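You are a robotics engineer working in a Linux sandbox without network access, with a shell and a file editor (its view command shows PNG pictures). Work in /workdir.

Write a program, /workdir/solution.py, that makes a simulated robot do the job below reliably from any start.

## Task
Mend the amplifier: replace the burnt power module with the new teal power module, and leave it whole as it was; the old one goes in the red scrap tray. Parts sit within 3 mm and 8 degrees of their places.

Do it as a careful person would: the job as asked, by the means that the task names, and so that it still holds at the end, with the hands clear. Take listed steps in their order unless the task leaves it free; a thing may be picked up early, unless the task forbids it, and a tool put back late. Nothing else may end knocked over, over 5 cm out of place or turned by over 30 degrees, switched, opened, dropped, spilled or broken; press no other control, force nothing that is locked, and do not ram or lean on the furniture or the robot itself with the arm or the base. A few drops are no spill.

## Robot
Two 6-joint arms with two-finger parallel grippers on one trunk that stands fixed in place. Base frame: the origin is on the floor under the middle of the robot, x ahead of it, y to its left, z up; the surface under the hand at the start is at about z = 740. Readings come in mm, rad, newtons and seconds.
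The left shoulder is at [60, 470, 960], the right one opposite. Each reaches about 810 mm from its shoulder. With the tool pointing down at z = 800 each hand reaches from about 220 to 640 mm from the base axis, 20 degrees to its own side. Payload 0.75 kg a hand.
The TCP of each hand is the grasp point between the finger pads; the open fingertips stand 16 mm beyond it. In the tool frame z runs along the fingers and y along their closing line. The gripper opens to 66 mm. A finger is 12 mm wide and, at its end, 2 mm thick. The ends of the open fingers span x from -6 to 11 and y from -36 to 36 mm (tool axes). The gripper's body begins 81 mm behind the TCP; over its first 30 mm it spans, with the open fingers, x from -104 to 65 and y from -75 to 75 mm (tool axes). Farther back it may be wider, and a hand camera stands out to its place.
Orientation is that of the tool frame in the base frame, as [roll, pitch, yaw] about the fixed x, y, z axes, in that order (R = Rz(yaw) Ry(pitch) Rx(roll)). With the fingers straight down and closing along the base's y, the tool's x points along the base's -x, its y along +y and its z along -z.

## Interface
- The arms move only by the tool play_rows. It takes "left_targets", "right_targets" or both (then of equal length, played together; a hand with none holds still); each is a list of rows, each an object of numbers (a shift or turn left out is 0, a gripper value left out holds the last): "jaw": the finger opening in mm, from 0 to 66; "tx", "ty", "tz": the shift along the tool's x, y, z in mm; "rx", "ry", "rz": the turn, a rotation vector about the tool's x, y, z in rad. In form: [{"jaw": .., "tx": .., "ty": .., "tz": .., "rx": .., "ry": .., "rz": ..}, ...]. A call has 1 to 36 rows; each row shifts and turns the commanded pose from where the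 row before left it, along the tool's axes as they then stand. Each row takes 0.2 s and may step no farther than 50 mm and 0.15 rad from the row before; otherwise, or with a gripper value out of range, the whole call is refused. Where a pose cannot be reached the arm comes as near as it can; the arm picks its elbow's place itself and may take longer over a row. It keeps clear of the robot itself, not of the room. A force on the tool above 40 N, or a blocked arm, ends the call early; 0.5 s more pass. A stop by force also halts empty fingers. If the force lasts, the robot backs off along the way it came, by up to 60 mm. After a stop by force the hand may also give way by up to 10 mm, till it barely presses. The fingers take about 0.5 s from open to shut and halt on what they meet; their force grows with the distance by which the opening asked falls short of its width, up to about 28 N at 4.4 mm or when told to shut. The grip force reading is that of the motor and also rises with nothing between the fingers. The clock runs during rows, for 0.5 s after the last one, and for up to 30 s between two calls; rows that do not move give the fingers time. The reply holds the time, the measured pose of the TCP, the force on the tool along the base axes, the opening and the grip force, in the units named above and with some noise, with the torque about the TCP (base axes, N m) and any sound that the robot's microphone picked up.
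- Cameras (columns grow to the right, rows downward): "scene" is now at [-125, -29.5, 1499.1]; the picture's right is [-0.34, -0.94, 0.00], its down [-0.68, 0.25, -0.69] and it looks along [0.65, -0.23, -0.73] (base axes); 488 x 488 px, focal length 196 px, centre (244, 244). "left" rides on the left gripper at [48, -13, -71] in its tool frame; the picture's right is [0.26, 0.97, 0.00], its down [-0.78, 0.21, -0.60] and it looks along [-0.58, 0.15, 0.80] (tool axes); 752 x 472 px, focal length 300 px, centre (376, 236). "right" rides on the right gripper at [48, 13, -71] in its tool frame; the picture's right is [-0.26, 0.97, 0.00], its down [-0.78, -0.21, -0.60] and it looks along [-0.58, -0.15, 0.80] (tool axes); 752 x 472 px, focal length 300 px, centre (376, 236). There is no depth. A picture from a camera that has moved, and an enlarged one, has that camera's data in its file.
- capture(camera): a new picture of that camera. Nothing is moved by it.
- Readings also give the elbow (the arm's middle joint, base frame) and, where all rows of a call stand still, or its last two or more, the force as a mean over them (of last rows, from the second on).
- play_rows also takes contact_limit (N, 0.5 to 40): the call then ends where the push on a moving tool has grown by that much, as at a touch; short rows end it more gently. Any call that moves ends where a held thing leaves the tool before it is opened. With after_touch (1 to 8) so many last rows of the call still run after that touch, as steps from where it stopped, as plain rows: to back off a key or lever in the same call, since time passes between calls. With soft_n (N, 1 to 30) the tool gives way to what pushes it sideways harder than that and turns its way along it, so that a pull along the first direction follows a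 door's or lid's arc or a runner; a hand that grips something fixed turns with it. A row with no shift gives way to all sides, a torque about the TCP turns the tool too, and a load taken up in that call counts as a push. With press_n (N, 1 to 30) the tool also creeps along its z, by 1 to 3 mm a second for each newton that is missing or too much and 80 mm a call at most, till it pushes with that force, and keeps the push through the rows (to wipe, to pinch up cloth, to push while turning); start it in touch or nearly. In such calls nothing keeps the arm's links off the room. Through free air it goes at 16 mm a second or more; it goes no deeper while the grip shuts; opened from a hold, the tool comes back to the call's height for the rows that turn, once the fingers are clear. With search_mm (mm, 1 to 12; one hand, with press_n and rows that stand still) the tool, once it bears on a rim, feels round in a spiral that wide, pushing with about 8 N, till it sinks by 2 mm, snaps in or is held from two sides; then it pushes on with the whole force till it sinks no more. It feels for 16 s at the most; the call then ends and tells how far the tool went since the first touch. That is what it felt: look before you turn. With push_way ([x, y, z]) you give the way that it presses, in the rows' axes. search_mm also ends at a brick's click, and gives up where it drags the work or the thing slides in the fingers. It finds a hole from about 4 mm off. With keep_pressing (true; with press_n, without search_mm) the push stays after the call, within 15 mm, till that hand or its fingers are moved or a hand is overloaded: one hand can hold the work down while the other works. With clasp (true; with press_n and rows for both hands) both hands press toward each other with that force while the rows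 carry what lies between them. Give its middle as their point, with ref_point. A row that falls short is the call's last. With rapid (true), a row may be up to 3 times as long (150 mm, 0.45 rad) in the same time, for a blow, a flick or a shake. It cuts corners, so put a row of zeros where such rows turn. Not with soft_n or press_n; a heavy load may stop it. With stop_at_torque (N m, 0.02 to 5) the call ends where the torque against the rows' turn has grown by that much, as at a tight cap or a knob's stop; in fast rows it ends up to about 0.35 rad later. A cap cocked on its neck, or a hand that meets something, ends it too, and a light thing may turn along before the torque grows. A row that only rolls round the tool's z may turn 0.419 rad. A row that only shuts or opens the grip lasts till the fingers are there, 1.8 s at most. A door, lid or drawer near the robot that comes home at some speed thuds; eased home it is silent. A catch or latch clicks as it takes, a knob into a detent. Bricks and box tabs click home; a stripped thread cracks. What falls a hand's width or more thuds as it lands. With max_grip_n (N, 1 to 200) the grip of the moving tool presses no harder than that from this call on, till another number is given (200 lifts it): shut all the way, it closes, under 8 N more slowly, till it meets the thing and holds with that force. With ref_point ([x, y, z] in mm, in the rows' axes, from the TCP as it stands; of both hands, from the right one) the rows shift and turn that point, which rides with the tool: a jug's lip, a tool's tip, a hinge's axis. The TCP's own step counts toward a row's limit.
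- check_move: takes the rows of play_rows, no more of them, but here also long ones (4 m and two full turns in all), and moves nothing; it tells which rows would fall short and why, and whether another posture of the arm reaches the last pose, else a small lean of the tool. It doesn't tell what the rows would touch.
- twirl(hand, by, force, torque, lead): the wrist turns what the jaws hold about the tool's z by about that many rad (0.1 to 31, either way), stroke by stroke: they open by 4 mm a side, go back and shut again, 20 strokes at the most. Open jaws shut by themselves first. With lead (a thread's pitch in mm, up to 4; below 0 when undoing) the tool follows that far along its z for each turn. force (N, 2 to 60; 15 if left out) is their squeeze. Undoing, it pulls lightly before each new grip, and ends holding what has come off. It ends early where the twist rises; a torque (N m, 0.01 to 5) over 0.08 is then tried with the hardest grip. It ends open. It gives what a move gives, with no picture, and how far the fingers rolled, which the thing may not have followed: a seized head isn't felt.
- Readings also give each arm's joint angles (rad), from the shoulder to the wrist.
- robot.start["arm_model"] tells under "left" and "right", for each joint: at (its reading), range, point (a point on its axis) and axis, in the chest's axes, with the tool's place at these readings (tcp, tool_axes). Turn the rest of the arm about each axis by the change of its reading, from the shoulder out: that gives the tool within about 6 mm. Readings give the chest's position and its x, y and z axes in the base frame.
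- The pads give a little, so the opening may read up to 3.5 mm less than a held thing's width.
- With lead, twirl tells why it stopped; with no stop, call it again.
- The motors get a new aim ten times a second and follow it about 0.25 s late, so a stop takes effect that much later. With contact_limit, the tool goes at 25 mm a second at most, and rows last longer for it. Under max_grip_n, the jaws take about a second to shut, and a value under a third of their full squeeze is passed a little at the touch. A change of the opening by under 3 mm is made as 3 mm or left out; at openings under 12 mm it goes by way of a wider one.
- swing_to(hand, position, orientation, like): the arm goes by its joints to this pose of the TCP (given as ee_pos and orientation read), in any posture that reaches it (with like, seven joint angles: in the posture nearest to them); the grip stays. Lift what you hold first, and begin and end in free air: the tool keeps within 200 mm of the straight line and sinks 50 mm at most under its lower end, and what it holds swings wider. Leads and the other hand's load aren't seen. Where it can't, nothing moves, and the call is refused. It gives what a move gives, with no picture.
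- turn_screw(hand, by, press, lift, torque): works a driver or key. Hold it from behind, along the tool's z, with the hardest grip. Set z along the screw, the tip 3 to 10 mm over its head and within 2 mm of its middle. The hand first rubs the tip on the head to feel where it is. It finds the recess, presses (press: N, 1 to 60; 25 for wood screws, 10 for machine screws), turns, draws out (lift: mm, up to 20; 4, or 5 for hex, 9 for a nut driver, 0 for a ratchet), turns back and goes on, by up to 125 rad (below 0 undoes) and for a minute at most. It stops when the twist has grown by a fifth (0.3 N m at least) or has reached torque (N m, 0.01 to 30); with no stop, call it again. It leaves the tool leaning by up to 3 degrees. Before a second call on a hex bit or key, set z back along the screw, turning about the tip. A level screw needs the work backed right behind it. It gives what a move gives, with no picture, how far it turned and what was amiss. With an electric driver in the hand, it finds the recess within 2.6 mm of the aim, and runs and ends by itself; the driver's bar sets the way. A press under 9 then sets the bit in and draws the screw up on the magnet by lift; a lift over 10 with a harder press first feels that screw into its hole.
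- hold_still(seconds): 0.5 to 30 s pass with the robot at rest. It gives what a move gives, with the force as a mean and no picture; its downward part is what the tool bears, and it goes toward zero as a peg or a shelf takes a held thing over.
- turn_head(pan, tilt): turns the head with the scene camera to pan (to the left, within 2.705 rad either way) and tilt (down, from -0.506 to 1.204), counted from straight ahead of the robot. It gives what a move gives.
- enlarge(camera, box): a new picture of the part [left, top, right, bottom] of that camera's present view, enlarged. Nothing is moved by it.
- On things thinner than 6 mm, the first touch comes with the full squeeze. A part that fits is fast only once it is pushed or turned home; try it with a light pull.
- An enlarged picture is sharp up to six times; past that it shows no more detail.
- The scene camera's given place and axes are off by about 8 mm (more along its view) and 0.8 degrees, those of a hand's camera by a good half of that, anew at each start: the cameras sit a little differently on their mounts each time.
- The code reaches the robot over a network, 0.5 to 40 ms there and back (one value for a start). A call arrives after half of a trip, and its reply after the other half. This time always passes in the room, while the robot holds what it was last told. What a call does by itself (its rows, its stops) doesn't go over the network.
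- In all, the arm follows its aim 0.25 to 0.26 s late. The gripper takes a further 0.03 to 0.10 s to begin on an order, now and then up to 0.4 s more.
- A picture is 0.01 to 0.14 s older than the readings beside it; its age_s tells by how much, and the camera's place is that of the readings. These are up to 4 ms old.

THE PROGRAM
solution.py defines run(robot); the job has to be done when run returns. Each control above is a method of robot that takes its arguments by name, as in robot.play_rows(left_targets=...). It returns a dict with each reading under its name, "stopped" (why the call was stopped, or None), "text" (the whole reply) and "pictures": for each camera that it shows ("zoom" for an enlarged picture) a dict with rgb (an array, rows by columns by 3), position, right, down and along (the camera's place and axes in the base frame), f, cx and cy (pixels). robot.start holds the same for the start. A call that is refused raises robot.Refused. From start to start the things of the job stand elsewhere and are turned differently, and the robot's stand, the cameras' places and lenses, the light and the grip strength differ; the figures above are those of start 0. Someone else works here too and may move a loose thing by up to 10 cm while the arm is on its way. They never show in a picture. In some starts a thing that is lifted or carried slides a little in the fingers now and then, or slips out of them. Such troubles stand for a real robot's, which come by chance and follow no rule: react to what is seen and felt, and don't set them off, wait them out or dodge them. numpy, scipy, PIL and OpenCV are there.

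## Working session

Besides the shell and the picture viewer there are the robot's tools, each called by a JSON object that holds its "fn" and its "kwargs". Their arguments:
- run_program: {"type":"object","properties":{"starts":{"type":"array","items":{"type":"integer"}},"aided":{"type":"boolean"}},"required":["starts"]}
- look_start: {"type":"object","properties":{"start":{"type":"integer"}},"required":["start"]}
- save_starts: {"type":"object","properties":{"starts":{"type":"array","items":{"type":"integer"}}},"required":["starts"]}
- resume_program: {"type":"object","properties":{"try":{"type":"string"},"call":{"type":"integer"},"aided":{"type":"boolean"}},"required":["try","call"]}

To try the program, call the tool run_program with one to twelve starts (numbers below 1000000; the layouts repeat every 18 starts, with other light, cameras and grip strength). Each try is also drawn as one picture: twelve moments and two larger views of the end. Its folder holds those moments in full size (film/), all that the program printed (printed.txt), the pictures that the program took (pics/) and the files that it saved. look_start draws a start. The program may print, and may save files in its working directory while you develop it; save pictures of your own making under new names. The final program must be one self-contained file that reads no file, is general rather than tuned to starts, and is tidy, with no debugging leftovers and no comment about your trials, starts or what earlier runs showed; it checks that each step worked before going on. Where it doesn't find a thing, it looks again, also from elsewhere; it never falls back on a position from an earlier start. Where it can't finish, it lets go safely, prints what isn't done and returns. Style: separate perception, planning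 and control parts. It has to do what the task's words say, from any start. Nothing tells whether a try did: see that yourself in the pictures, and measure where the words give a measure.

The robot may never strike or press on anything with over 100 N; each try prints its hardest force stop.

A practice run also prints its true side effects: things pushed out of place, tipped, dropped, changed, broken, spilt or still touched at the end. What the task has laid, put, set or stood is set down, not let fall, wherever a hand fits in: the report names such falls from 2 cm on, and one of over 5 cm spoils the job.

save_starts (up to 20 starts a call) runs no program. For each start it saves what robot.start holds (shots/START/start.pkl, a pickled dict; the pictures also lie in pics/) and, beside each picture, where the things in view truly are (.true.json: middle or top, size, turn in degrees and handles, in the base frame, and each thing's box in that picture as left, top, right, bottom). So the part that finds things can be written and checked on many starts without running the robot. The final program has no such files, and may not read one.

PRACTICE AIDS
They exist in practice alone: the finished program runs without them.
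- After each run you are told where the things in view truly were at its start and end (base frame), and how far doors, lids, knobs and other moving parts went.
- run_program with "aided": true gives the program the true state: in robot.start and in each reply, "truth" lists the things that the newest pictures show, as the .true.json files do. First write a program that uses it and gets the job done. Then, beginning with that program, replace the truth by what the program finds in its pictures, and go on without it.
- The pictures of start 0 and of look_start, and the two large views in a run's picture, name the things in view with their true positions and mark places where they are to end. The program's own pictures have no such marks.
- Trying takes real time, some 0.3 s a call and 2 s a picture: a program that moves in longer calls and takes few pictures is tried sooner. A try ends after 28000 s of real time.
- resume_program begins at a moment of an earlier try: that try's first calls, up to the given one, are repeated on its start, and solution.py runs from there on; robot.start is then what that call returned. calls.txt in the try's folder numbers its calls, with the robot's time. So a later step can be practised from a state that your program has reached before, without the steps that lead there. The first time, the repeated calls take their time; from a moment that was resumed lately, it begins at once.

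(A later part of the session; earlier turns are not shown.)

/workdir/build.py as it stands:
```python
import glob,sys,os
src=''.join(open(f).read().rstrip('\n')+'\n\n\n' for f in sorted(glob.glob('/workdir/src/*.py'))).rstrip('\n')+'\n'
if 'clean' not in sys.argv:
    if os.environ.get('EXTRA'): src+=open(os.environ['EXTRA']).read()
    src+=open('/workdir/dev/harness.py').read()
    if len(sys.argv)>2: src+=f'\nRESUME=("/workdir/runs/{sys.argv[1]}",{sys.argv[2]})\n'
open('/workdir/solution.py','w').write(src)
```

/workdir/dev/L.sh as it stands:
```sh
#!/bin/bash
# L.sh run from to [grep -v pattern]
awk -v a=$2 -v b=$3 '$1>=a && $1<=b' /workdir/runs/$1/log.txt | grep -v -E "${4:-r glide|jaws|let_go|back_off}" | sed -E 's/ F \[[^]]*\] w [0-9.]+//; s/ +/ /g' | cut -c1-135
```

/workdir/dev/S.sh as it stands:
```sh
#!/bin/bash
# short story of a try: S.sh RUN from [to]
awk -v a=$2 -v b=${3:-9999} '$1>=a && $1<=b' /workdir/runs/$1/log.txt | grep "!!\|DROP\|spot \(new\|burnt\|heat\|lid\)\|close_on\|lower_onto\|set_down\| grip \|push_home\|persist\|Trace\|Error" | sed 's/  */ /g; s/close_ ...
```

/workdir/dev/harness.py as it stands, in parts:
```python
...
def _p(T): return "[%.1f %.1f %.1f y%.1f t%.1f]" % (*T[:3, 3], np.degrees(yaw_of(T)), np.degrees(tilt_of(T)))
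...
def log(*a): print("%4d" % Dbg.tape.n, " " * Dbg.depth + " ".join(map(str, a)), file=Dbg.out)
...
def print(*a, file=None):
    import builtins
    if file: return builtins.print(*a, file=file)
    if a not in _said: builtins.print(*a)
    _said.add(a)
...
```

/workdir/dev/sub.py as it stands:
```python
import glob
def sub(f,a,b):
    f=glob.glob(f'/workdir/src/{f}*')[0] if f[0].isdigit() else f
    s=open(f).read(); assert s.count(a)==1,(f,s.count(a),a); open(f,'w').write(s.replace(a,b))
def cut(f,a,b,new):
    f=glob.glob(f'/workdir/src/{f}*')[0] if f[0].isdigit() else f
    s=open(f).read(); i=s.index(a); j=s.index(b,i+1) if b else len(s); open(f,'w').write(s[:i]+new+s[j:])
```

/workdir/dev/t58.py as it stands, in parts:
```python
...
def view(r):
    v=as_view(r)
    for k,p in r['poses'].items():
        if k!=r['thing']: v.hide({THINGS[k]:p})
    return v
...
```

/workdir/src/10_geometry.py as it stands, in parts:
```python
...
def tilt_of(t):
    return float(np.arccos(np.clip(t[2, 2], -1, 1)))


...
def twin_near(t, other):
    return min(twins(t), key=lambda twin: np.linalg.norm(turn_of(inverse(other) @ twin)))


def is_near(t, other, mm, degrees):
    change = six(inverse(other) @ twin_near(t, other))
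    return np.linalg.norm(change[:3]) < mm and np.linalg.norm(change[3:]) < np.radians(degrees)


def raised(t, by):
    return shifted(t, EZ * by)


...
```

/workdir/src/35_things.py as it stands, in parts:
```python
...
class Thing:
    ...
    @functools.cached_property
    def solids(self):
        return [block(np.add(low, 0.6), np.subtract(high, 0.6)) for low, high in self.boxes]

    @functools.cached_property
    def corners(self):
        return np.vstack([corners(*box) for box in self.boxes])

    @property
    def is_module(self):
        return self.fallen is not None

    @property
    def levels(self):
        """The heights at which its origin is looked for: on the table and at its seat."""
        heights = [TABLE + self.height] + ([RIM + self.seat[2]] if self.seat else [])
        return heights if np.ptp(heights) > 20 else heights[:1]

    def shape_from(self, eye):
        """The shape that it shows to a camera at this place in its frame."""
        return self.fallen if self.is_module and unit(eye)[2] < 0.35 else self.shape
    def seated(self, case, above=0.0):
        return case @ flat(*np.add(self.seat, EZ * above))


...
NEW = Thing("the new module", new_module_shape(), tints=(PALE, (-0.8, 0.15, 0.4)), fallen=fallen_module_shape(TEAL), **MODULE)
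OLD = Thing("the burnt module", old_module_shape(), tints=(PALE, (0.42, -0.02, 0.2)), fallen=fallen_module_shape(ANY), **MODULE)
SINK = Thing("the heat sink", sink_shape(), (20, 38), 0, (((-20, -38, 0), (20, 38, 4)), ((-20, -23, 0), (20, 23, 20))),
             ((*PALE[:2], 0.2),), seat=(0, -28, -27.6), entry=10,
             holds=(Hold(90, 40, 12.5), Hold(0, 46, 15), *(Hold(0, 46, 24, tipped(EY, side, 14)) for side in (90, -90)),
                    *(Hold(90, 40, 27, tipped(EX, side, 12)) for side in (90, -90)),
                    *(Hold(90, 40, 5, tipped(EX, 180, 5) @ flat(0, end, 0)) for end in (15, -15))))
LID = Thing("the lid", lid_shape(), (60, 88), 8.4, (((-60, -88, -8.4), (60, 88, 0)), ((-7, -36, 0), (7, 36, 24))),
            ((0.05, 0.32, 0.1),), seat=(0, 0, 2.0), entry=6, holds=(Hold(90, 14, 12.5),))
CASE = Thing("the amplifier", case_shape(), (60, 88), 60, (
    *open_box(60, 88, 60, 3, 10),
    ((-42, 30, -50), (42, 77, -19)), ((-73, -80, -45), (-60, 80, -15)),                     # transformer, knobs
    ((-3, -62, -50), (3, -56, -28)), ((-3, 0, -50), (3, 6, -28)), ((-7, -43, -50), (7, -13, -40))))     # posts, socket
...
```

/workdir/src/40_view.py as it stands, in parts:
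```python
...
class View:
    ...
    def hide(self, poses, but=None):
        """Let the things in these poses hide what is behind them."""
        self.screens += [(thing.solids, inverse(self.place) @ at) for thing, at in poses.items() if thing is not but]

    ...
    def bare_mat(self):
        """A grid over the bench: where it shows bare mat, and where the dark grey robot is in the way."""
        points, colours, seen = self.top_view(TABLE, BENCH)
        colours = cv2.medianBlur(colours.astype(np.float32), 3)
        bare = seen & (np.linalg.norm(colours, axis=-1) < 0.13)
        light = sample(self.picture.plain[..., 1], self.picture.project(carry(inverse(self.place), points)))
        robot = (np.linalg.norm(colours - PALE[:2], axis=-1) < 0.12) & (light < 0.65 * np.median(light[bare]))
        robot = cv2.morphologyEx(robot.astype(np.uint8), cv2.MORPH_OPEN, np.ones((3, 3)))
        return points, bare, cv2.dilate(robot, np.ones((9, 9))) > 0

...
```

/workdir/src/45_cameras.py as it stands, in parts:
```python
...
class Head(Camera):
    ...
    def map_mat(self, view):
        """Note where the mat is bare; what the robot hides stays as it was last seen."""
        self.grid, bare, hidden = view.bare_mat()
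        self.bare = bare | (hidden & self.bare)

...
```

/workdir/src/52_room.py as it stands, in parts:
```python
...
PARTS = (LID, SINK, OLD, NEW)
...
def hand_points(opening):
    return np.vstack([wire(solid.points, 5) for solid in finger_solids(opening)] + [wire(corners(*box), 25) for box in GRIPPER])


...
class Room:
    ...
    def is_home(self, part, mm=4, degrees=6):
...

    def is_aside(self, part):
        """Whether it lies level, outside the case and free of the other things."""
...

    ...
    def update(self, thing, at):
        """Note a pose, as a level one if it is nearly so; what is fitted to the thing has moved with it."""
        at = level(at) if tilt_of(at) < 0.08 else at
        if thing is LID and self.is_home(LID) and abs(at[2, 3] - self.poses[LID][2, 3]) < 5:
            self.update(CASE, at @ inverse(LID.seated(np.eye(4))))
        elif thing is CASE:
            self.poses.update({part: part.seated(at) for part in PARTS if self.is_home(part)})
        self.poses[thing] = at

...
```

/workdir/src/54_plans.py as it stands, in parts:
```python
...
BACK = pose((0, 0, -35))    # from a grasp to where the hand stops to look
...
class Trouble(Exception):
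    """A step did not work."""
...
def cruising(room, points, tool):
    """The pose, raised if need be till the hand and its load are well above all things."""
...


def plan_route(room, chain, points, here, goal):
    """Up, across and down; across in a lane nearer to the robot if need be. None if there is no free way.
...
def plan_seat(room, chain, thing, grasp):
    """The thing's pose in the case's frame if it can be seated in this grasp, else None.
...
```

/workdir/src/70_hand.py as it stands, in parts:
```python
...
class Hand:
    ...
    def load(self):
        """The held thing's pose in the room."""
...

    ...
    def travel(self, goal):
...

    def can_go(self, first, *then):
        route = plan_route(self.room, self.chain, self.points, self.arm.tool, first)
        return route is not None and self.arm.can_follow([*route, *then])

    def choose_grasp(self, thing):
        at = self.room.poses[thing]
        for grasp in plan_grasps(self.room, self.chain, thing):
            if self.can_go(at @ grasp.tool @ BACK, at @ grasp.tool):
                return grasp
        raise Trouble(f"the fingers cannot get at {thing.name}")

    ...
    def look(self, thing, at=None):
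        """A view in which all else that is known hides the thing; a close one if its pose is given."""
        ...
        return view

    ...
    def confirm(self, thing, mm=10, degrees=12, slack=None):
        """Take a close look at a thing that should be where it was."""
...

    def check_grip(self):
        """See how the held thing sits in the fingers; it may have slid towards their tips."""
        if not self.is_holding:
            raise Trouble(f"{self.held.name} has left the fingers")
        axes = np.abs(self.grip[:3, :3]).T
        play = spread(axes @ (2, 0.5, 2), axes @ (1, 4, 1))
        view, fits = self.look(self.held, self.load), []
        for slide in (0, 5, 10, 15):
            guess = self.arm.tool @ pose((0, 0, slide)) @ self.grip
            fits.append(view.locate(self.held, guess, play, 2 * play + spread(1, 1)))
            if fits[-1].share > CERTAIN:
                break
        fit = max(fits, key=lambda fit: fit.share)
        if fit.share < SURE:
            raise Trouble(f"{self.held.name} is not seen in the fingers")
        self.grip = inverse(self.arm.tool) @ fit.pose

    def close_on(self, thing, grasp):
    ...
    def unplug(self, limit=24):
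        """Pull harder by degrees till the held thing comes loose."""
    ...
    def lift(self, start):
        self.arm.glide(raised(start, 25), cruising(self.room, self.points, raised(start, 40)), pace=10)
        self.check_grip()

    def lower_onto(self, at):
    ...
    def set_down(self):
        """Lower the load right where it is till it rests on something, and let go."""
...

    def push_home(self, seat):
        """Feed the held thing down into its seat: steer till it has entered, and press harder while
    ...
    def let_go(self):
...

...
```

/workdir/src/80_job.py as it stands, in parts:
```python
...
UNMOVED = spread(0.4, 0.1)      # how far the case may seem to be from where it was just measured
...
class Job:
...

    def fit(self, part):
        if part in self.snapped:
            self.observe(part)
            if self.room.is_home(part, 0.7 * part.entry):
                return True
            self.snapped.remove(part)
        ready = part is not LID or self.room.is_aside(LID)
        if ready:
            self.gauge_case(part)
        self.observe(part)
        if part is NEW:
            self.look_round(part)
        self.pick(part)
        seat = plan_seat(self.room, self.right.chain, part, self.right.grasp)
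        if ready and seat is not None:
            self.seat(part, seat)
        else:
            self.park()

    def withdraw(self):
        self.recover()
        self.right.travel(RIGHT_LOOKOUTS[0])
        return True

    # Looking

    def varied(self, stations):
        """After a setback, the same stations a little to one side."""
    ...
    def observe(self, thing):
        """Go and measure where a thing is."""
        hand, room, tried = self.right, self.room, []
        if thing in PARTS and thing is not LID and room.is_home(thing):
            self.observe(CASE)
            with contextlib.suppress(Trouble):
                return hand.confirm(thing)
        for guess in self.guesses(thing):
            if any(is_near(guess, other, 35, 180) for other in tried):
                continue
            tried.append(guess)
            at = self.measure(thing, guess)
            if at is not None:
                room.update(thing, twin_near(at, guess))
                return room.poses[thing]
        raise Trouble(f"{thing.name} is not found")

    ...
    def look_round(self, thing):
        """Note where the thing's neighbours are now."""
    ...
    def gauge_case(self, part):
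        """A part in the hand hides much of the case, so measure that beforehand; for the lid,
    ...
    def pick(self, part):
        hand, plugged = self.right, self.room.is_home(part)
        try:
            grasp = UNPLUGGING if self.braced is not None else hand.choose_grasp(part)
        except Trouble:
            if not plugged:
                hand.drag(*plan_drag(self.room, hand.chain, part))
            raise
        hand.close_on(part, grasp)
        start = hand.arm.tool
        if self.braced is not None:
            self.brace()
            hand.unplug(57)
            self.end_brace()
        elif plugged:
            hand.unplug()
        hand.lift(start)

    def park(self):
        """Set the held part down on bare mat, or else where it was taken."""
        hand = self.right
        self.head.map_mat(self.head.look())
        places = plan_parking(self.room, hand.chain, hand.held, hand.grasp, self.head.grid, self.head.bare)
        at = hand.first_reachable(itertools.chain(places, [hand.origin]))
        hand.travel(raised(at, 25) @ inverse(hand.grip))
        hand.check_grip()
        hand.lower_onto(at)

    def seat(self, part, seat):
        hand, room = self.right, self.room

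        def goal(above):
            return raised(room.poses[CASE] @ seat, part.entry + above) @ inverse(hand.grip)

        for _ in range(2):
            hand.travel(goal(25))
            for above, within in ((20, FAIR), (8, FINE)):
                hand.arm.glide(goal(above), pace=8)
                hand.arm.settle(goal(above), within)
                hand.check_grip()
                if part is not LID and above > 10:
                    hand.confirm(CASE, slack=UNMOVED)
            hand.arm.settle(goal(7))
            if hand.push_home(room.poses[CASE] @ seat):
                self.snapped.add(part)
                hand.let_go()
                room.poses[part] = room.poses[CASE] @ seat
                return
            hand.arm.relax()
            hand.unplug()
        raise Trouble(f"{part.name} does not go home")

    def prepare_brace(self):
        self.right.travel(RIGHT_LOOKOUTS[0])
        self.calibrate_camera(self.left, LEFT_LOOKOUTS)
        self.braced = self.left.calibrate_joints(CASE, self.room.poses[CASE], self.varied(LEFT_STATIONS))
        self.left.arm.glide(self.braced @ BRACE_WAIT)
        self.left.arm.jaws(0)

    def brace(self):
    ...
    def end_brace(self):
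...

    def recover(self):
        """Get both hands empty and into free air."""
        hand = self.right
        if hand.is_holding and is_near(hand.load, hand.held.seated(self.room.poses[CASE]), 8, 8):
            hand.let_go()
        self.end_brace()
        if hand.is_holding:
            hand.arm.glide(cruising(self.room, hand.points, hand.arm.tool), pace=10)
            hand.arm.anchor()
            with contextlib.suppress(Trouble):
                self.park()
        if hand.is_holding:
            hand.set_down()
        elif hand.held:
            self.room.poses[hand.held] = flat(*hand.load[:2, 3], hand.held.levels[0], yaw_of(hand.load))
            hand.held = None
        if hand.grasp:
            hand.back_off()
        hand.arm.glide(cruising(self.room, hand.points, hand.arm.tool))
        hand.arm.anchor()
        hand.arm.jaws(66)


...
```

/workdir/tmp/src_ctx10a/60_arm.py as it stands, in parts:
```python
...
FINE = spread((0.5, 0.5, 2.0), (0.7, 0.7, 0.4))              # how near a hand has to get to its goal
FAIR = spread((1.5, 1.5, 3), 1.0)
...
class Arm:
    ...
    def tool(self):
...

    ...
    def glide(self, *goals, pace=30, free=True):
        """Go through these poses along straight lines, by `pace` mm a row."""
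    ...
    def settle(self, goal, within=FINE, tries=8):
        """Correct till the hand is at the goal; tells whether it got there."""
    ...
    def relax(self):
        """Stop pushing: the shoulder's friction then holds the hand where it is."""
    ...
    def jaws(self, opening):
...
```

```bash
cd /workdir; dev/L.sh 046_start186 30 75 "jaws|let_go|back_off|r settle" | head -50; echo; dev/S.sh 046_start190 285 400; dev/L.sh 046_start182 255 272 "jaws|let_go|back_off"; dev/L.sh 046_start182 321 327 "jaws|let_go|back_off"; grep -h " lift" -A1 runs/045_start18[1-4]/log.txt | grep glide | cut -c1-130
```

```text
 30 spot lid [395.0 -24.0 802.1 y0.8 t0.2] (0.96, 220) 1 true(405 -30 810 y0 t0)
 31 unplug
 32 r lean 3 [395.4 -20.9 827.3 y90.8 t0.4] miss -0.4 -0.1 -3.1 -0.2 0.1 -0.0 pop
 32 lift T[395.0 -21.0 824.2 y90.8 t0.2]
 33 r glide [395.2 -22.8 860.7 y90.9 t0.2] miss -0.3 1.7 3.5 0.3 -0.3 -0.2
 34 grip 0.0 -0.3 -0.6 -0.1 0.0 0.0 load [395.2 -25.8 838.6 y0.9 t0.3] true(405 -31 847 y0 t0)
 34 park
 37 !! glide Trouble('stopped in row 5 (right hand): the held thing left the tool; the commanded pose is now the measured one')
 37 recover
 37 end_brace
 39 r glide [404.1 -79.0 915.5 y78.3 t2.3] miss -1.5 -1.8 -14.8 -1.5 1.2 0.3
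 40 r glide [404.1 -77.7 921.3 y78.3 t2.9] miss 0.0 -1.3 -5.8 -0.5 0.2 -0.0
 42 set_aside lid
 42 observe lid
 44 r glide [404.4 -136.6 835.3 y90.2 t0.7] miss -1.6 -1.3 3.4 0.7 -0.3 -0.2
 45 spot lid None (0.62, 402) 2 true(408 -58 816 y-6 t0)
 47 r glide [362.3 -125.3 826.6 y44.8 t1.4] miss 2.4 3.2 12.1 1.0 -1.0 0.2
 48 spot lid [398.9 -52.0 807.9 y-5.1 t0.2] (0.95, 299) 2 true(408 -58 816 y-6 t0)
 48 pick lid
 49 grasp[0.0 2.8 21.5 y90.0 t0.0] w14 o28 True
 49 close_on lid grasp[0.0 2.8 21.5 y90.0 t0.0] w14 o28 True
 51 r glide [398.2 -51.3 867.2 y84.9 t0.3] miss 0.9 2.1 -2.8 -0.0 0.3 0.0
 52 spot lid [398.4 -52.1 807.9 y-4.9 t0.1] (0.88, 249) 1 true(408 -58 816 y-6 t0)
 54 r glide [399.4 -46.9 833.2 y85.3 t0.6] miss -0.8 -2.4 -3.8 -0.6 0.2 -0.3
 60 spot lid [398.6 -52.0 808.0 y-5.0 t0.2] (0.86, 225) 1 true(408 -58 816 y-6 t0)
 61 lift T[398.6 -49.5 828.2 y85.1 t0.2]
 62 r glide [397.0 -51.2 861.8 y85.1 t0.6] miss 1.6 1.7 6.4 0.4 -0.5 0.0
 63 grip -0.0 0.6 1.3 0.3 0.1 -0.0 load [396.7 -53.6 841.6 y-5.0 t0.4] true(406 -59 850 y-6 t0)
 63 park
 66 r glide [398.1 -491.3 795.4 y0.2 t0.3] miss -5.7 1.3 -1.8 0.1 0.6 -0.1
 67 grip -0.1 0.6 1.4 0.3 0.3 -0.1 load [396.0 -491.3 775.3 y-89.9 t0.5] true(400 -496 784 y89 t1)
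 67 lower_onto [390.0 -490.0 748.4 y-90.0 t0.0]
 70 r glide [392.0 -489.5 774.3 y-0.0 t0.3] miss 0.3 -0.5 -0.8 -0.1 0.2 0.1
 71 r lean -2 [390.3 -489.8 767.8 y-0.0 t0.8] miss 2.0 -0.2 0.7 0.3 -0.3 0.1 pop
 72 r lean -5 [390.4 -489.9 767.3 y0.2 t0.7] miss 1.9 -0.1 1.1 0.3 -0.2 -0.1 pop
 73 r lean -8 [390.4 -489.9 767.2 y0.2 t0.7] miss 1.9 -0.1 1.2 0.3 -0.2 -0.1 pop

 298 spot heat sink [452.3 -53.0 773.2 y1.5 t0.2] (0.96, 251) 1 true(457 -57 782 y1 t0)
 298 persist refit the lid
 307 spot lid [521.0 -508.5 750.7 y0.1 t0.8] (0.99, 411) 1 true(521 -514 756 y0 t0)
 308 lid grasp[0.0 0.4 21.9 y90.0 t15.0] w14 o28 True
 311 spot lid [521.0 -508.6 750.9 y-0.1 t0.7] (0.96, 218) 1 true(521 -514 756 y0 t0)
 314 spot lid [520.9 -509.1 750.4 y0.0 t0.7] (0.88, 186) 1 true(521 -514 756 y0 t0)
 316 !! glide Trouble('stopped in row 7 (right hand): the held thing left the tool; the commanded pose is now the measured one')
 330 spot lid [515.6 -506.4 750.7 y-0.1 t0.7] (0.99, 426) 1 true(516 -512 756 y0 t0)
 331 lid grasp[0.0 0.4 21.9 y90.0 t15.0] w14 o28 True
 334 spot lid [515.9 -506.9 750.6 y-0.2 t0.7] (0.95, 220) 1 true(516 -512 756 y0 t0)
 338 spot lid [515.9 -507.3 750.4 y-0.2 t0.8] (0.91, 175) 1 true(516 -512 756 y0 t0)
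 344 !! glide Trouble('stopped in row 8 (right hand): the held thing left the tool; the commanded pose is now the measured one')
 358 spot lid [508.4 -506.8 750.3 y-0.1 t0.6] (0.94, 374) 1 true(508 -512 756 y0 t0)
 359 lid grasp[0.0 0.4 21.9 y90.0 t15.0] w14 o28 True
 362 spot lid [508.1 -506.8 750.6 y-0.0 t0.7] (0.96, 222) 1 true(508 -512 756 y0 t0)
 372 spot lid [508.0 -507.2 750.6 y0.0 t0.7] (0.89, 179) 1 true(508 -512 756 y0 t0)
 375 grip 0.4 -0.4 -0.2 0.2 -1.2 0.2 load [503.6 -506.2 819.6 y-0.1 t0.8] true(504 -511 825 y0 t1)
 378 grip 0.4 -0.5 -0.3 0.2 -1.2 0.3 load [452.8 -26.3 828.3 y1.3 t0.4] true(457 -30 837 y1 t1)
 381 grip 0.4 -0.5 -0.3 0.2 -1.2 0.3 load [453.0 -25.8 814.8 y1.5 t0.2] true(457 -29 823 y1 t0)
 381 push_home [453.0 -26.0 802.2 y1.4 t0.0]
 398 spot lid [453.0 -25.8 801.5 y1.4 t0.1] (1.0, 257) 1 true(457 -29 810 y1 t0)
 398 persist draw the hands back
 256 r glide [356.8 -418.3 803.3 y89.9 t0.1] miss -0.7 -0.3 0.3 -0.0 -0.1 0.1
 257 spot lid [355.9 -420.7 747.1 y-0.1 t0.2] (0.99, 219) 1 true(349 -411 756 y1 t0)
 257 r settle [356.8 -418.3 803.3 y89.9 t0.1] miss -0.9 0.4 0.3 -0.0 -0.1 0.0 True
 258 r glide [355.2 -418.2 768.3 y90.1 t0.2] miss 0.7 0.3 0.3 0.2 -0.1 -0.2
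 263 r settle [356.2 -418.2 768.1 y89.8 t0.1] miss -0.2 0.3 0.5 0.0 0.1 0.1 True
 264 spot lid [355.8 -420.8 747.0 y-0.0 t0.2] (0.91, 203) 1 true(349 -411 756 y1 t0)
 264 r settle [356.2 -418.2 768.1 y89.8 t0.1] miss -0.4 0.2 0.4 0.0 0.1 0.2 True
 265 lift T[355.7 -418.2 768.0 y89.8 t0.1]
 266 r glide [352.3 -419.5 849.2 y89.5 t0.6] miss 3.4 1.3 2.4 0.4 -0.4 0.2
 267 grip 0.2 0.4 -18.8 0.3 -0.5 -0.0 load [352.1 -422.1 808.9 y-0.5 t0.1] true(345 -412 818 y1 t0)
 267 seat lid [0.0 0.0 2.0 y0.0 t0.0]
 268 r glide [420.5 -38.2 873.3 y90.1 t0.6] miss 2.7 0.3 -0.0 -0.2 -0.1 -0.3
 269 r glide [423.0 -37.2 868.2 y89.9 t0.7] miss 0.2 -0.7 0.1 0.1 -0.2 -0.1
 269 r settle [423.0 -37.2 868.2 y89.9 t0.7] miss 0.2 -0.7 0.1 0.1 -0.2 -0.1 True
 270 grip -0.0 -0.1 -19.2 -0.6 0.2 -0.1 load [422.5 -40.3 827.6 y-0.2 t1.3] true(407 -29 836 y1 t1)
 271 r glide [423.5 -38.0 859.4 y89.7 t0.8] miss -0.5 -0.1 -2.7 -0.1 0.2 0.1
 272 r settle [422.6 -38.3 857.8 y89.8 t0.8] miss 0.4 0.2 -1.1 -0.1 0.1 0.0 True
 321 spot lid [425.4 -38.0 802.9 y0.1 t0.2] (0.91, 205) 1 true(409 -27 811 y2 t0)
 321 r settle [425.6 -35.5 824.1 y90.2 t0.1] miss -0.2 0.3 0.3 -0.1 0.1 -0.2 True
 322 lift T[425.5 -35.6 823.8 y90.2 t0.1]
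 323 r glide [421.4 -41.6 836.0 y90.2 t2.7] miss 4.0 6.0 27.8 2.1 -1.8 0.1
 324 grip 0.1 0.6 0.5 0.3 -0.2 -0.2 load [420.9 -44.5 815.2 y0.0 t2.4] true(405 -33 824 y1 t2)
 324 park
 327 !! glide Trouble('stopped in row 3 (right hand): the force on the tool passed its limit at 40 N (the readings are from after the s
 327 recover
 327 end_brace
  49     r glide [463.6 -30.7 856.1 y90.2 t15.0] miss 2.5 1.3 9.0 0.4 -0.7 -0.3 F [-1 -2 -9] w 13.2
  84     r glide [464.5 -56.7 840.7 y89.9 t0.7] miss 1.4 0.8 2.9 0.2 -0.1 -0.1 F [-2 -3 -8] w 39.0
 154     r glide [466.3 -64.0 838.2 y-90.3 t14.1] miss 0.0 -0.5 4.8 0.5 -0.6 0.1 F [-2 -2 -7] w 30.8
 194     r glide [540.6 -176.6 839.6 y19.4 t0.5] miss 3.4 1.1 4.7 0.2 -0.4 0.3 F [ 0  1 -6] w 31.0
 238     r glide [534.2 -465.0 839.7 y90.6 t0.7] miss 3.9 -1.4 2.7 0.1 -0.7 -0.2 F [-2 -1 -7] w 39.0
 305     r glide [443.2 -547.2 846.8 y93.7 t1.6] miss 4.3 -0.4 4.0 -0.1 -0.9 0.0 F [  0   0 -10] w 11.8
 336     r glide [365.3 -410.1 851.0 y90.1 t15.4] miss 3.7 0.5 1.8 -0.2 -0.2 -0.1 F [ 1  1 -9] w 13.2
  36     r glide [419.8 -38.9 860.4 y88.7 t1.1] miss 0.9 -0.0 2.6 0.4 -0.1 -0.0 F [ 0  0 -8] w 13.5
  69     r glide [419.2 -66.1 843.5 y88.2 t0.1] miss 1.1 0.2 0.4 -0.1 0.2 0.3 F [ 1  1 -8] w 39.0
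 137     r glide [418.9 -74.6 841.9 y-91.4 t14.8] miss 0.9 0.0 2.4 0.1 -0.0 -0.1 F [ 0  0 -7] w 30.9
 189     r glide [432.3 -196.9 843.5 y71.0 t0.4] miss 0.9 0.4 1.7 0.1 0.1 0.3 F [ 0  1 -7] w 30.9
 228     r glide [360.6 -361.1 842.1 y0.4 t0.1] miss 1.2 -0.1 1.9 -0.0 -0.1 -0.3 F [ 1  1 -9] w 39.0
 286     r glide [439.8 -491.2 847.8 y0.3 t0.8] miss 1.0 0.8 3.4 0.0 -0.6 -0.0 F [ 0  2 -9] w 13.5
  35     r glide [453.4 -18.2 861.8 y91.2 t14.7] miss 0.5 -0.3 1.7 -0.1 -0.5 -0.3 F [  2   2 -10] w 13.3
  67     r glide [454.0 -44.4 838.0 y91.0 t1.0] miss 0.4 0.5 5.5 0.5 -0.3 0.2 F [ 0  1 -8] w 39.0
 136     r glide [453.1 -53.1 841.9 y-88.3 t14.8] miss 1.5 1.2 3.4 0.2 -0.2 -0.4 F [ 0  0 -7] w 30.9
 186     r glide [416.9 -145.8 846.0 y34.9 t14.7] miss 3.5 -3.1 -1.0 -0.3 0.1 -0.4 F [ 1  0 -8] w 30.9
 232     r glide [512.9 -456.9 840.4 y90.1 t1.1] miss 1.0 -0.6 2.2 -0.0 -0.5 -0.3 F [ 0  0 -8] w 39.0
 278     r glide [374.8 -468.2 846.5 y89.9 t14.9] miss 4.2 -0.8 6.3 -0.0 -0.6 -0.1 F [  0   1 -11] w 13.3
  35     r glide [394.1 -22.8 858.8 y90.7 t0.8] miss 2.0 0.0 2.7 0.1 -0.2 -0.1 F [ 0  2 -8] w 11.8
  72     r glide [397.1 -51.5 843.0 y90.4 t1.0] miss -0.7 0.6 0.6 0.2 0.2 0.0 F [ 0  1 -7] w 39.1
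 141     r glide [397.0 -58.6 844.8 y-89.4 t14.9] miss 0.7 -1.3 -0.9 -0.1 0.1 -0.0 F [ 3  4 -5] w 30.9
 179     r glide [282.9 -156.1 842.9 y-44.4 t0.1] miss 0.8 0.5 1.0 -0.1 0.2 -0.4 F [ 0  0 -9] w 30.9
 219     r glide [567.8 -457.2 837.6 y89.8 t0.7] miss 2.8 -0.2 6.8 -0.0 -0.6 0.0 F [ 3  0 -8] w 39.1
 270     r glide [440.5 -472.2 849.6 y-0.2 t0.5] miss 2.9 1.5 3.4 0.1 -0.4 0.1 F [ 0 -1 -9] w 13.2
```

```bash
cd /workdir; grep -n '!!' runs/046_start181/log.txt | cut -c1-160; dev/S.sh 046_start181 255 370; dev/S.sh 046_start192 40 100
```

```text
53:  50    !! park Trouble('dropped')
298: 256     !! close_on Trouble('there is no free way for the hand')
316: 269     !! close_on Trouble('there is no free way for the hand')
 255 heat sink grasp[0.0 6.9 18.9 y90.0 t30.0] w40 o54 False
 256 !! Trouble('there is no free way for the hand')
 267 spot heat sink [429.8 -559.0 742.7 y-89.7 t0.5] (1.0, 273) 7 true(418 -558 750 y-90 t0)
 268 heat sink grasp[-2.1 0.0 24.2 y0.0 t30.0] w46 o60 False
 269 !! Trouble('there is no free way for the hand')
 280 spot heat sink [429.8 -559.0 742.6 y-89.6 t0.5] (0.98, 245) 7 true(418 -558 750 y-90 t0)
 281 heat sink grasp[2.8 0.0 24.0 y0.0 t0.0] w46 o60 False
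 284 spot heat sink [429.6 -558.8 741.6 y90.1 t0.4] (0.88, 269) 1 true(418 -558 750 y-90 t0)
 288 spot heat sink [429.4 -559.3 741.4 y90.0 t0.4] (0.84, 206) 1 true(418 -558 750 y-90 t0)
 291 grip -0.6 -0.2 0.4 -0.0 0.3 0.1 load [424.3 -555.9 817.8 y90.1 t1.0] true(413 -555 826 y-90 t1)
 295 grip -0.7 -0.1 0.4 0.3 0.3 0.3 load [482.1 -469.0 767.8 y0.3 t0.4] true(470 -468 776 y0 t0)
 295 lower_onto [480.0 -470.0 740.0 y0.0 t0.0]
 309 spot heat sink [479.1 -468.9 742.6 y-0.0 t0.4] (1.0, 268) 1 true(468 -468 750 y0 t0)
 310 heat sink grasp[0.0 2.8 21.5 y90.0 t0.0] w40 o54 True
 313 spot heat sink [479.3 -468.3 741.5 y-0.0 t0.2] (1.0, 274) 1 true(468 -468 750 y0 t0)
 316 spot heat sink [479.4 -468.6 741.0 y-0.2 t0.5] (0.95, 246) 1 true(468 -468 750 y0 t0)
 319 grip 0.2 -0.0 0.6 -0.1 -0.6 -0.3 load [474.9 -469.0 819.5 y-0.2 t0.3] true(464 -469 828 y0 t1)
 322 grip 0.1 -0.2 0.8 -0.4 -0.1 0.0 load [467.4 -57.7 801.4 y1.3 t0.9] true(456 -58 811 y1 t1)
 333 grip 0.1 -0.2 0.8 -0.4 -0.2 -0.0 load [468.8 -57.3 790.3 y0.9 t0.3] true(458 -57 800 y1 t1)
 333 push_home [468.3 -57.7 772.5 y1.0 t0.0]
 350 spot heat sink [467.6 -57.4 772.6 y1.0 t0.3] (0.95, 251) 1 true(457 -57 782 y1 t0)
 350 persist refit the lid
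 359 spot lid [340.2 -389.9 749.1 y-0.2 t0.2] (0.97, 442) 1 true(329 -390 756 y0 t0)
 360 lid grasp[0.0 0.4 21.9 y90.0 t15.0] w14 o28 True
 363 spot lid [340.7 -389.5 749.3 y-0.1 t0.3] (1.0, 248) 1 true(329 -390 756 y0 t0)
 41 DROP the lid [410.6 -115.8 865.4 y-16.8 t0.5]
 41 !! park Trouble('dropped')
 49 spot lid None (0.35, 379) 4 true(409 -157 796 y-8 t26)
 52 spot lid None (0.49, 232) 3 true(409 -157 796 y-8 t26)
 55 spot lid None (0.32, 273) 3 true(406 -158 802 y-13 t18)
 55 spot lid CANNOT LIE -8.400011338366198
 55 spot lid CANNOT LIE -8.391326511765556
 55 spot lid CANNOT LIE -8.917650987916204
 55 spot lid CANNOT LIE -9.744004009974333
 55 spot lid CANNOT LIE -9.274181797183587
 55 spot lid AGREED [407.5 -154.2 789.1 y-7.0 t26.4] [('[407.1 -153.9 789.4 y-7.0 t25.7]', 0.69)]
 56 lid grasp[0.0 2.8 21.5 y90.0 t0.0] w14 o28 True
 59 spot lid None (0.53, 251) 1 true(407 -164 794 y-13 t24)
 59 !! confirm Trouble('the lid is no longer seen where it was')
 65 spot lid None (0.56, 406) 3 true(407 -164 794 y-13 t24)
 68 spot lid [403.8 -160.7 789.7 y-11.7 t24.6] (0.77, 351) 3 true(407 -164 794 y-13 t24)
 71 spot lid None (0.59, 346) 4 true(407 -164 794 y-13 t24)
 71 spot lid CANNOT LIE -8.485376771207711
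 71 spot lid CANNOT LIE -7.711246633239853
 71 spot lid AGREED [404.8 -162.0 786.5 y168.4 t24.4] [('[405.4 -162.6 787.7 y167.9 t24.0]', 0.84)]
 72 lid grasp[0.0 2.8 21.5 y90.0 t0.0] w14 o28 True
 75 spot lid [405.7 -162.4 787.3 y-11.7 t24.1] (0.88, 238) 1 true(407 -164 794 y-13 t24)
 80 spot lid [405.6 -162.3 787.3 y-11.7 t24.3] (0.87, 239) 1 true(407 -164 794 y-13 t24)
 83 grip 0.0 0.8 1.5 0.3 -0.1 -0.0 load [404.8 -163.2 871.1 y-11.9 t24.1] true(406 -165 878 y-14 t24)
 87 grip 0.0 0.7 1.5 0.3 -0.0 -0.0 load [443.7 -499.1 772.7 y-90.2 t0.4] true(445 -498 780 y-90 t0)
 87 lower_onto [440.0 -500.0 748.4 y-90.0 t0.0]
 98 spot lid [438.7 -498.1 747.9 y-90.3 t0.2] (1.0, 269) 1 true(440 -497 756 y-90 t0)
 98 persist take off the heat sink
```

```bash
cd /workdir; dev/L.sh 046_start181 243 284 "jaws|let_go|back_off|r settle" | head -70; dev/S.sh 046_start181 40 130 | grep -i "lower\|DROP\|lid"
```

```text
 244 r glide [468.4 -81.9 880.5 y90.0 t0.7] miss -0.2 -1.3 -5.4 -0.2 0.6 -0.0
 245 spot amplifier [467.0 -29.5 799.8 y0.9 t0.2] (0.99, 262) 1 true(451 -30 770 y1 t0)
 246 spot new module [467.8 -57.7 773.2 y1.2 t1.0] (0.93, 131) 1 true(457 -57 762 y1 t1)
 246 persist refit the heat sink
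 246 fit heat sink
 246 gauge_case heat sink
 246 observe amplifier
 248 r glide [467.9 -83.1 874.1 y90.1 t0.3] miss -0.9 -0.5 0.7 -0.3 -0.1 -0.1
 249 spot amplifier [467.4 -29.3 800.1 y0.9 t0.2] (0.97, 258) 1 true(451 -30 770 y1 t0)
 249 observe heat sink
 250 r glide [304.7 -479.4 924.3 y0.1 t0.7] miss -4.7 -0.6 -4.3 -0.2 0.7 -0.1
 253 r glide [403.0 -561.9 846.3 y89.7 t0.7] miss 5.0 -0.2 1.1 -0.0 -0.7 0.3
 254 spot heat sink [429.6 -558.7 742.5 y-89.7 t0.7] (1.0, 274) 7 true(418 -558 750 y-90 t0)
 254 pick heat sink
 255 grasp[0.0 6.9 18.9 y90.0 t30.0] w40 o54 False
 255 close_on heat sink grasp[0.0 6.9 18.9 y90.0 t30.0] w40 o54 False
 256 !! close_on Trouble('there is no free way for the hand')
 256 recover
 256 end_brace
 257 r glide [406.4 -563.8 846.0 y89.7 t0.6] miss -0.1 0.3 0.7 0.1 -0.1 -0.0
 259 fit heat sink
 259 gauge_case heat sink
 259 observe amplifier
 261 r glide [466.5 -85.1 872.4 y90.2 t0.4] miss 1.0 1.7 2.8 -0.1 -0.4 -0.2
 262 spot amplifier [467.6 -29.2 800.2 y0.9 t0.2] (0.96, 314) 1 true(451 -30 770 y1 t0)
 262 observe heat sink
 263 r glide [306.9 -478.3 926.6 y0.2 t0.9] miss -6.9 -1.7 -6.6 0.1 0.9 -0.2
 266 r glide [403.2 -563.3 843.6 y89.7 t0.6] miss 5.0 0.6 3.8 -0.1 -0.6 0.3
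 267 spot heat sink [429.8 -559.0 742.7 y-89.7 t0.5] (1.0, 273) 7 true(418 -558 750 y-90 t0)
 267 pick heat sink
 268 grasp[-2.1 0.0 24.2 y0.0 t30.0] w46 o60 False
 268 close_on heat sink grasp[-2.1 0.0 24.2 y0.0 t30.0] w46 o60 False
 269 !! close_on Trouble('there is no free way for the hand')
 269 recover
 269 end_brace
 270 r glide [406.0 -565.3 842.3 y89.9 t0.6] miss 0.3 0.4 1.4 -0.1 -0.2 -0.0
 272 fit heat sink
 272 gauge_case heat sink
 272 observe amplifier
 274 r glide [466.8 -84.2 873.3 y90.1 t0.1] miss 0.8 1.0 1.8 0.1 0.1 -0.1
 275 spot amplifier [467.5 -29.4 800.3 y0.9 t0.2] (0.97, 319) 1 true(451 -30 770 y1 t0)
 275 observe heat sink
 276 r glide [305.7 -479.5 924.7 y0.1 t1.0] miss -5.7 -0.5 -4.7 -0.2 1.0 -0.1
 279 r glide [383.9 -553.7 845.2 y44.8 t1.0] miss 3.9 -1.5 2.2 -0.1 -1.0 0.2
 280 spot heat sink [429.8 -559.0 742.6 y-89.6 t0.5] (0.98, 245) 7 true(418 -558 750 y-90 t0)
 280 pick heat sink
 281 grasp[2.8 0.0 24.0 y0.0 t0.0] w46 o60 False
 281 close_on heat sink grasp[2.8 0.0 24.0 y0.0 t0.0] w46 o60 False
 283 r glide [434.2 -558.3 803.2 y90.5 t0.4] miss -4.4 2.1 -1.6 0.2 0.4 -0.1
 284 spot heat sink [429.6 -558.8 741.6 y90.1 t0.4] (0.88, 269) 1 true(418 -558 750 y-90 t0)
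 50 DROP the lid [417.6 -389.6 859.5 y0.0 t0.6]
 50 !! park Trouble('dropped')
 58 spot lid [420.2 -389.9 749.1 y-1.2 t0.3] (0.98, 466) 1 true(408 -389 756 y-1 t0)
 59 lid grasp[0.0 0.4 21.9 y90.0 t15.0] w14 o28 True
 62 spot lid [420.3 -389.0 749.4 y-1.1 t0.3] (0.99, 237) 1 true(408 -389 756 y-1 t0)
 72 spot lid [420.4 -388.8 749.1 y-1.1 t0.4] (0.92, 215) 1 true(408 -389 756 y-1 t0)
 84 lower_onto [340.0 -390.0 748.4 y0.0 t0.0]
 96 spot lid [340.3 -389.8 749.0 y-0.0 t0.1] (0.98, 380) 1 true(329 -390 756 y0 t0)
 119 lower_onto [430.0 -560.0 740.0 y-90.0 t0.0]
```

```bash
cd /workdir; cat > tmp/ed.py <<'EOF'
from sub import *
# hidden mat
sub('40','''"""A grid over the bench: where it shows bare mat, and where the dark grey robot is in the way."""''',
 '''"""A grid over the bench: where it shows bare mat, and where the dark grey robot or its load is in the way."""''')
sub('40','''        robot = cv2.morphologyEx(robot.astype(np.uint8), cv2.MORPH_OPEN, np.ones((3, 3)))
''','''        robot = cv2.morphologyEx((robot | ~seen).astype(np.uint8), cv2.MORPH_OPEN, np.ones((3, 3)))
''')
sub('80','''        hand = self.right
        self.head.map_mat(self.head.look())
''','''        hand, view = self.right, self.head.look()
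        view.hide({hand.held: hand.load})
        self.head.map_mat(view)
''')
# lid on the case
sub('52','''        if thing is LID and self.is_home(LID) and abs(at[2, 3] - self.poses[LID][2, 3]) < 5:''',
'''        if thing is LID and tilt_of(at) == 0 and abs(at[2, 3] - LID.seated(self.poses[CASE])[2, 3]) < 3.5:''')
sub('80','''                room.update(thing, twin_near(at, guess))''','''                room.update(thing, twin_near(at, room.poses.get(thing, guess)))''')
sub('80','hand.held.levels[0], yaw_of','hand.held.levels[-1], yaw_of')
# can_go
sub('70','''    def can_go(self, first, *then):
        route = plan_route(self.room, self.chain, self.points, self.arm.tool, first)
''','''    def can_go(self, first, *then, opening=None):
        points = self.points if opening is None else hand_points(opening)
        route = plan_route(self.room, self.chain, points, self.arm.tool, first)
''')
sub('70','self.can_go(at @ grasp.tool @ BACK, at @ grasp.tool):','self.can_go(at @ grasp.tool @ BACK, at @ grasp.tool, opening=grasp.opening):')
sub('70','''        self.arm.glide(raised(start, 25), cruising(self.room, self.points, raised(start, 40)), pace=10)
        self.check_grip()
''','''        goal = cruising(self.room, self.points, raised(start, 40))
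        self.arm.glide(raised(start, 25), goal, pace=10)
        if self.arm.tool[2, 3] < goal[2, 3] - 18:
            self.set_down()
            raise Trouble("something heavy came up with the part")
        self.check_grip()
''')
sub('70','''    def check_grip(self):''','''    @property
    def is_losing_grip(self):
        return (self.grip @ self.grasp.tool)[2, 3] > 9

    def check_grip(self):''')
EOF
PYTHONPATH=$PYTHONPATH:dev:. python3 tmp/ed.py; grep -h " grip " runs/04[1-6]_*/log.txt | awk '{printf "%d\n", $5}' | sort -n | uniq -c | tr '\n' ';'; grep -h " grip " runs/04[1-6]_*/log.txt | awk '($3>3||$3<-3||$4>3||$4<-3||$5>3||$5<-3)' | cut -c1-150 | head -40
```

```text
      2 -19;      1 -18;      2 -10;      1 -9;      4 -8;      2 -7;      1 -6;      5 -5;      9 -4;      6 -3;      4 -2;     16 -1;    244 0;    155 1;      3 2; 150     grip -0.1 0.2 -5.8 0.6 -0.1 -0.2 load [420.4 -154.7 835.6 y-55.6 t1.0] true(419 -165 825 y-57 t1)
  43    grip 0.1 0.0 -4.3 -0.2 -0.0 -0.0 load [325.3 -480.0 775.4 y-0.0 t0.4] true(331 -481 784 y0 t0)
  41    grip 0.0 -0.5 -3.6 0.0 0.0 -0.1 load [326.7 -490.6 774.2 y-0.3 t0.6] true(330 -494 783 y-1 t1)
  73    grip 0.1 -0.2 -8.0 0.1 -0.1 -0.1 load [463.6 -469.9 758.7 y-0.3 t0.1] true(468 -475 769 y-1 t0)
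 235    grip 0.1 0.1 -3.4 -0.9 -0.1 -0.2 load [422.1 -67.2 798.6 y-0.9 t0.5] true(407 -56 808 y1 t0)
 242    grip 0.1 0.1 -3.5 -0.9 -0.1 -0.2 load [421.8 -68.8 789.9 y-0.4 t0.3] true(407 -58 800 y1 t0)
 142     grip 0.1 -0.2 -5.3 0.8 1.1 -0.1 load [397.0 -53.8 837.5 y0.5 t1.2] true(405 -58 827 y0 t1)
 148   grip 0.1 -0.3 -4.7 -0.3 -0.5 0.1 load [469.1 -287.9 808.3 y-179.1 t1.9] true(476 -293 796 y0 t1)
 180     grip 0.1 -0.3 -8.2 -1.2 2.1 0.0 load [281.1 -154.3 831.7 y45.6 t2.5] true(289 -158 821 y45 t2)
 183    grip 0.1 -0.1 -10.2 -1.2 0.6 -0.1 load [396.4 -52.7 798.1 y-178.9 t1.8] true(405 -57 787 y0 t2)
 188    grip 0.1 -0.1 -10.2 -1.1 0.6 -0.1 load [397.6 -53.2 789.2 y-178.8 t0.0] true(406 -58 778 y1 t0)
 354    grip 0.0 -0.1 -4.8 -0.2 -0.1 -0.0 load [401.1 -24.2 821.4 y0.8 t0.4] true(405 -29 830 y0 t0)
 357    grip 0.0 -0.1 -4.8 -0.2 -0.1 -0.0 load [402.0 -24.4 816.3 y1.2 t0.0] true(406 -29 825 y1 t0)
  38    grip 0.0 -0.5 -5.4 -0.5 0.1 0.0 load [375.8 -470.3 769.3 y0.2 t0.6] true(376 -474 775 y0 t1)
 142   grip 0.1 0.6 -3.3 -0.2 -0.8 0.0 load [522.3 -291.6 805.9 y-179.3 t1.8] true(525 -296 793 y0 t2)
 218    grip -0.0 0.0 -4.1 0.3 0.0 -0.1 load [453.2 -54.5 797.9 y1.1 t0.8] true(457 -57 807 y1 t1)
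 227    grip 0.0 0.1 -4.2 0.4 -0.0 -0.1 load [452.6 -54.0 789.4 y1.3 t0.2] true(457 -57 799 y1 t0)
 267    grip 0.1 -0.2 -7.1 0.6 -0.1 0.0 load [452.1 -27.4 822.2 y0.5 t0.4] true(456 -31 831 y0 t1)
 269    grip 0.1 -0.2 -7.0 0.5 -0.1 -0.0 load [452.8 -26.4 817.0 y1.2 t0.3] true(457 -30 825 y1 t0)
  43    grip 0.0 0.4 -5.7 0.0 -0.0 0.0 load [364.1 -477.2 770.8 y-90.3 t0.6] true(363 -473 780 y-90 t1)
 232     grip 0.0 -0.2 -6.3 -1.2 0.7 -0.2 load [355.7 -62.0 832.9 y-0.9 t2.1] true(354 -60 822 y-1 t2)
 238   grip 0.0 -0.3 -5.8 -2.7 -1.2 -0.1 load [427.6 -302.9 808.4 y179.6 t2.7] true(426 -300 798 y0 t2)
 337    grip 0.1 -0.2 -3.5 0.2 -0.1 -0.0 load [360.0 -59.1 799.9 y0.7 t0.8] true(358 -58 810 y1 t1)
 344    grip 0.1 -0.2 -3.5 0.2 -0.1 -0.1 load [358.6 -59.5 789.1 y0.4 t0.7] true(357 -58 799 y1 t1)
  45    grip -0.0 0.7 -4.6 -0.1 -0.0 -0.0 load [440.3 -479.2 770.1 y-90.1 t0.1] true(441 -478 778 y-90 t0)
 220    grip -0.1 0.1 -8.9 0.3 -0.8 -0.3 load [405.7 -58.6 789.7 y0.1 t0.4] true(406 -57 778 y0 t1)
 225    grip -0.1 0.1 -9.0 0.3 -0.8 -0.3 load [405.9 -58.6 788.2 y0.6 t0.3] true(406 -58 777 y1 t1)
 267     grip 0.2 0.4 -18.8 0.3 -0.5 -0.0 load [352.1 -422.1 808.9 y-0.5 t0.1] true(345 -412 818 y1 t0)
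 270    grip -0.0 -0.1 -19.2 -0.6 0.2 -0.1 load [422.5 -40.3 827.6 y-0.2 t1.3] true(407 -29 836 y1 t1)
 273    grip -0.0 -0.1 -19.2 -0.6 0.2 -0.0 load [422.7 -40.6 817.1 y-0.3 t0.1] true(407 -29 826 y1 t0)
 220     grip 0.0 -0.5 -4.8 0.1 -0.7 -0.1 load [346.9 -311.1 835.1 y90.0 t0.9] true(347 -315 824 y89 t1)
 223    grip 0.0 -0.5 -4.8 0.3 -0.1 -0.2 load [404.0 -52.6 800.8 y-178.9 t0.8] true(408 -57 790 y1 t1)
 234    grip 0.1 -0.6 -8.5 1.2 0.5 -0.2 load [403.3 -52.6 784.3 y-179.3 t1.4] true(407 -57 773 y0 t1)
```

```bash
cd /workdir; cat > tmp/ed.py <<'EOF'
from sub import *
sub('70','''        return (self.grip @ self.grasp.tool)[2, 3] > 9''','''        return (self.grip @ self.grasp.tool)[2, 3] > 12''')
cut('80','    def fit(self, part):','    def withdraw','''    def fit(self, part):
        hand, room = self.right, self.room
        if part in self.snapped:
            self.observe(part)
            if room.is_home(part, 0.7 * part.entry):
                return True
            self.snapped.remove(part)
        ready = part is not LID or room.is_aside(LID)
        if ready:
            self.gauge_case(part)
        at = self.observe(part)
        if room.is_home(part):      # it has dropped into its seat
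            hand.close_on(part, hand.choose_grasp(part))
            self.press_in(part, twin_near(part.seated(room.poses[CASE]), at))
            return False
        if part is NEW:
            self.look_round(part)
        self.pick(part)
        seat = plan_seat(room, hand.chain, part, hand.grasp)
        if hand.is_losing_grip:
            hand.lower_onto(hand.origin)
        elif ready and seat is not None:
            self.seat(part, seat)
        else:
            self.park()

''')
sub('80','''        start = hand.arm.tool
        if self.braced is not None:
            self.brace()
            hand.unplug(57)
            self.end_brace()
        elif plugged:
            hand.unplug()
        hand.lift(start)
''','''        if part is LID and plugged and self.setbacks:       # half in, it sticks fast; fully in, it pops out
            hand.push_home(raised(hand.origin, -1))
            hand.arm.relax()
        start = hand.arm.tool
        if self.braced is not None:
            self.brace()
            hand.unplug(57)
            self.end_brace()
        elif plugged:
            hand.unplug()
        hand.lift(start)
''')
cut('80','        for _ in range(2):\n            hand.travel(goal(25))','    def prepare_brace','''        hand.travel(goal(25))
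        for above, within in ((20, FAIR), (8, FINE)):
            hand.arm.glide(goal(above), pace=8)
            hand.arm.settle(goal(above), within)
            hand.check_grip()
            if part is not LID and above > 10:
                hand.confirm(CASE, slack=UNMOVED)
        hand.arm.settle(goal(7))
        self.press_in(part, room.poses[CASE] @ seat)

    def press_in(self, part, at):
        hand = self.right
        if not hand.push_home(at):
            hand.arm.relax()
            hand.unplug()
            raise Trouble(f"{part.name} does not go home")
        self.snapped.add(part)
        hand.let_go()
        self.room.poses[part] = at

''')
EOF
PYTHONPATH=$PYTHONPATH:dev:. python3 tmp/ed.py; grep -c "does not go home" runs/0[34]*/log.txt | grep -v ":0"; for f in runs/03[5-9]*/log.txt runs/04*/log.txt; do awk '/ seat /{n=0} /push_home/{n++; if(n==2) print FILENAME, $0}' $f; done | head
```

```text
(no output)
```

```bash
cd /workdir; cat > dev/x9.py <<'EOF'
# dev only: open the fingers just over the seat, on the way out and on the way in
_DONE = set()
def _drop(self, tag, lo, hi):
    seed = int(abs(self.arm.robot.start["left_ee_pos"][0] * 10))
    key = (self.held, tag)
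    if key in _DONE or key not in _WANT: return
    _DONE.add(key)
    rng = np.random.default_rng([seed, len(tag), PARTS.index(self.held)])
    self.arm.glide(raised(self.arm.tool, self.held.seated(self.room.poses[CASE])[2, 3] + rng.uniform(lo, hi) - self.load[2, 3]), pace=10)
    log("DROP", self.held.name, tag, _p(self.load)); print("DROP", self.held.name, tag)
    self.arm.jaws(self.grasp.width + 6); self.arm.jaws(self.grasp.width + 6); self.arm.glide(raised(self.arm.tool, 35)); self.arm.jaws(0)
    raise Trouble("dropped")
_lift, _push = Hand.lift, Hand.push_home
def _l(self, start):
    if is_near(self.origin, self.held.seated(self.room.poses[CASE]), 4, 6): _drop(self, "out", 10, 30)
    return _lift(self, start)
def _ph(self, seat):
    if self.load[2, 3] > seat[2, 3] + 8: _drop(self, "in", 13, 25)
    return _push(self, seat)
Hand.lift, Hand.push_home = _l, _ph
_WANT = {(LID, "out"), (SINK, "out"), (OLD, "out"), (NEW, "in"), (SINK, "in"), (LID, "in")}
EOF
EXTRA=dev/x9.py python3 build.py
```

```text
(no output)
```

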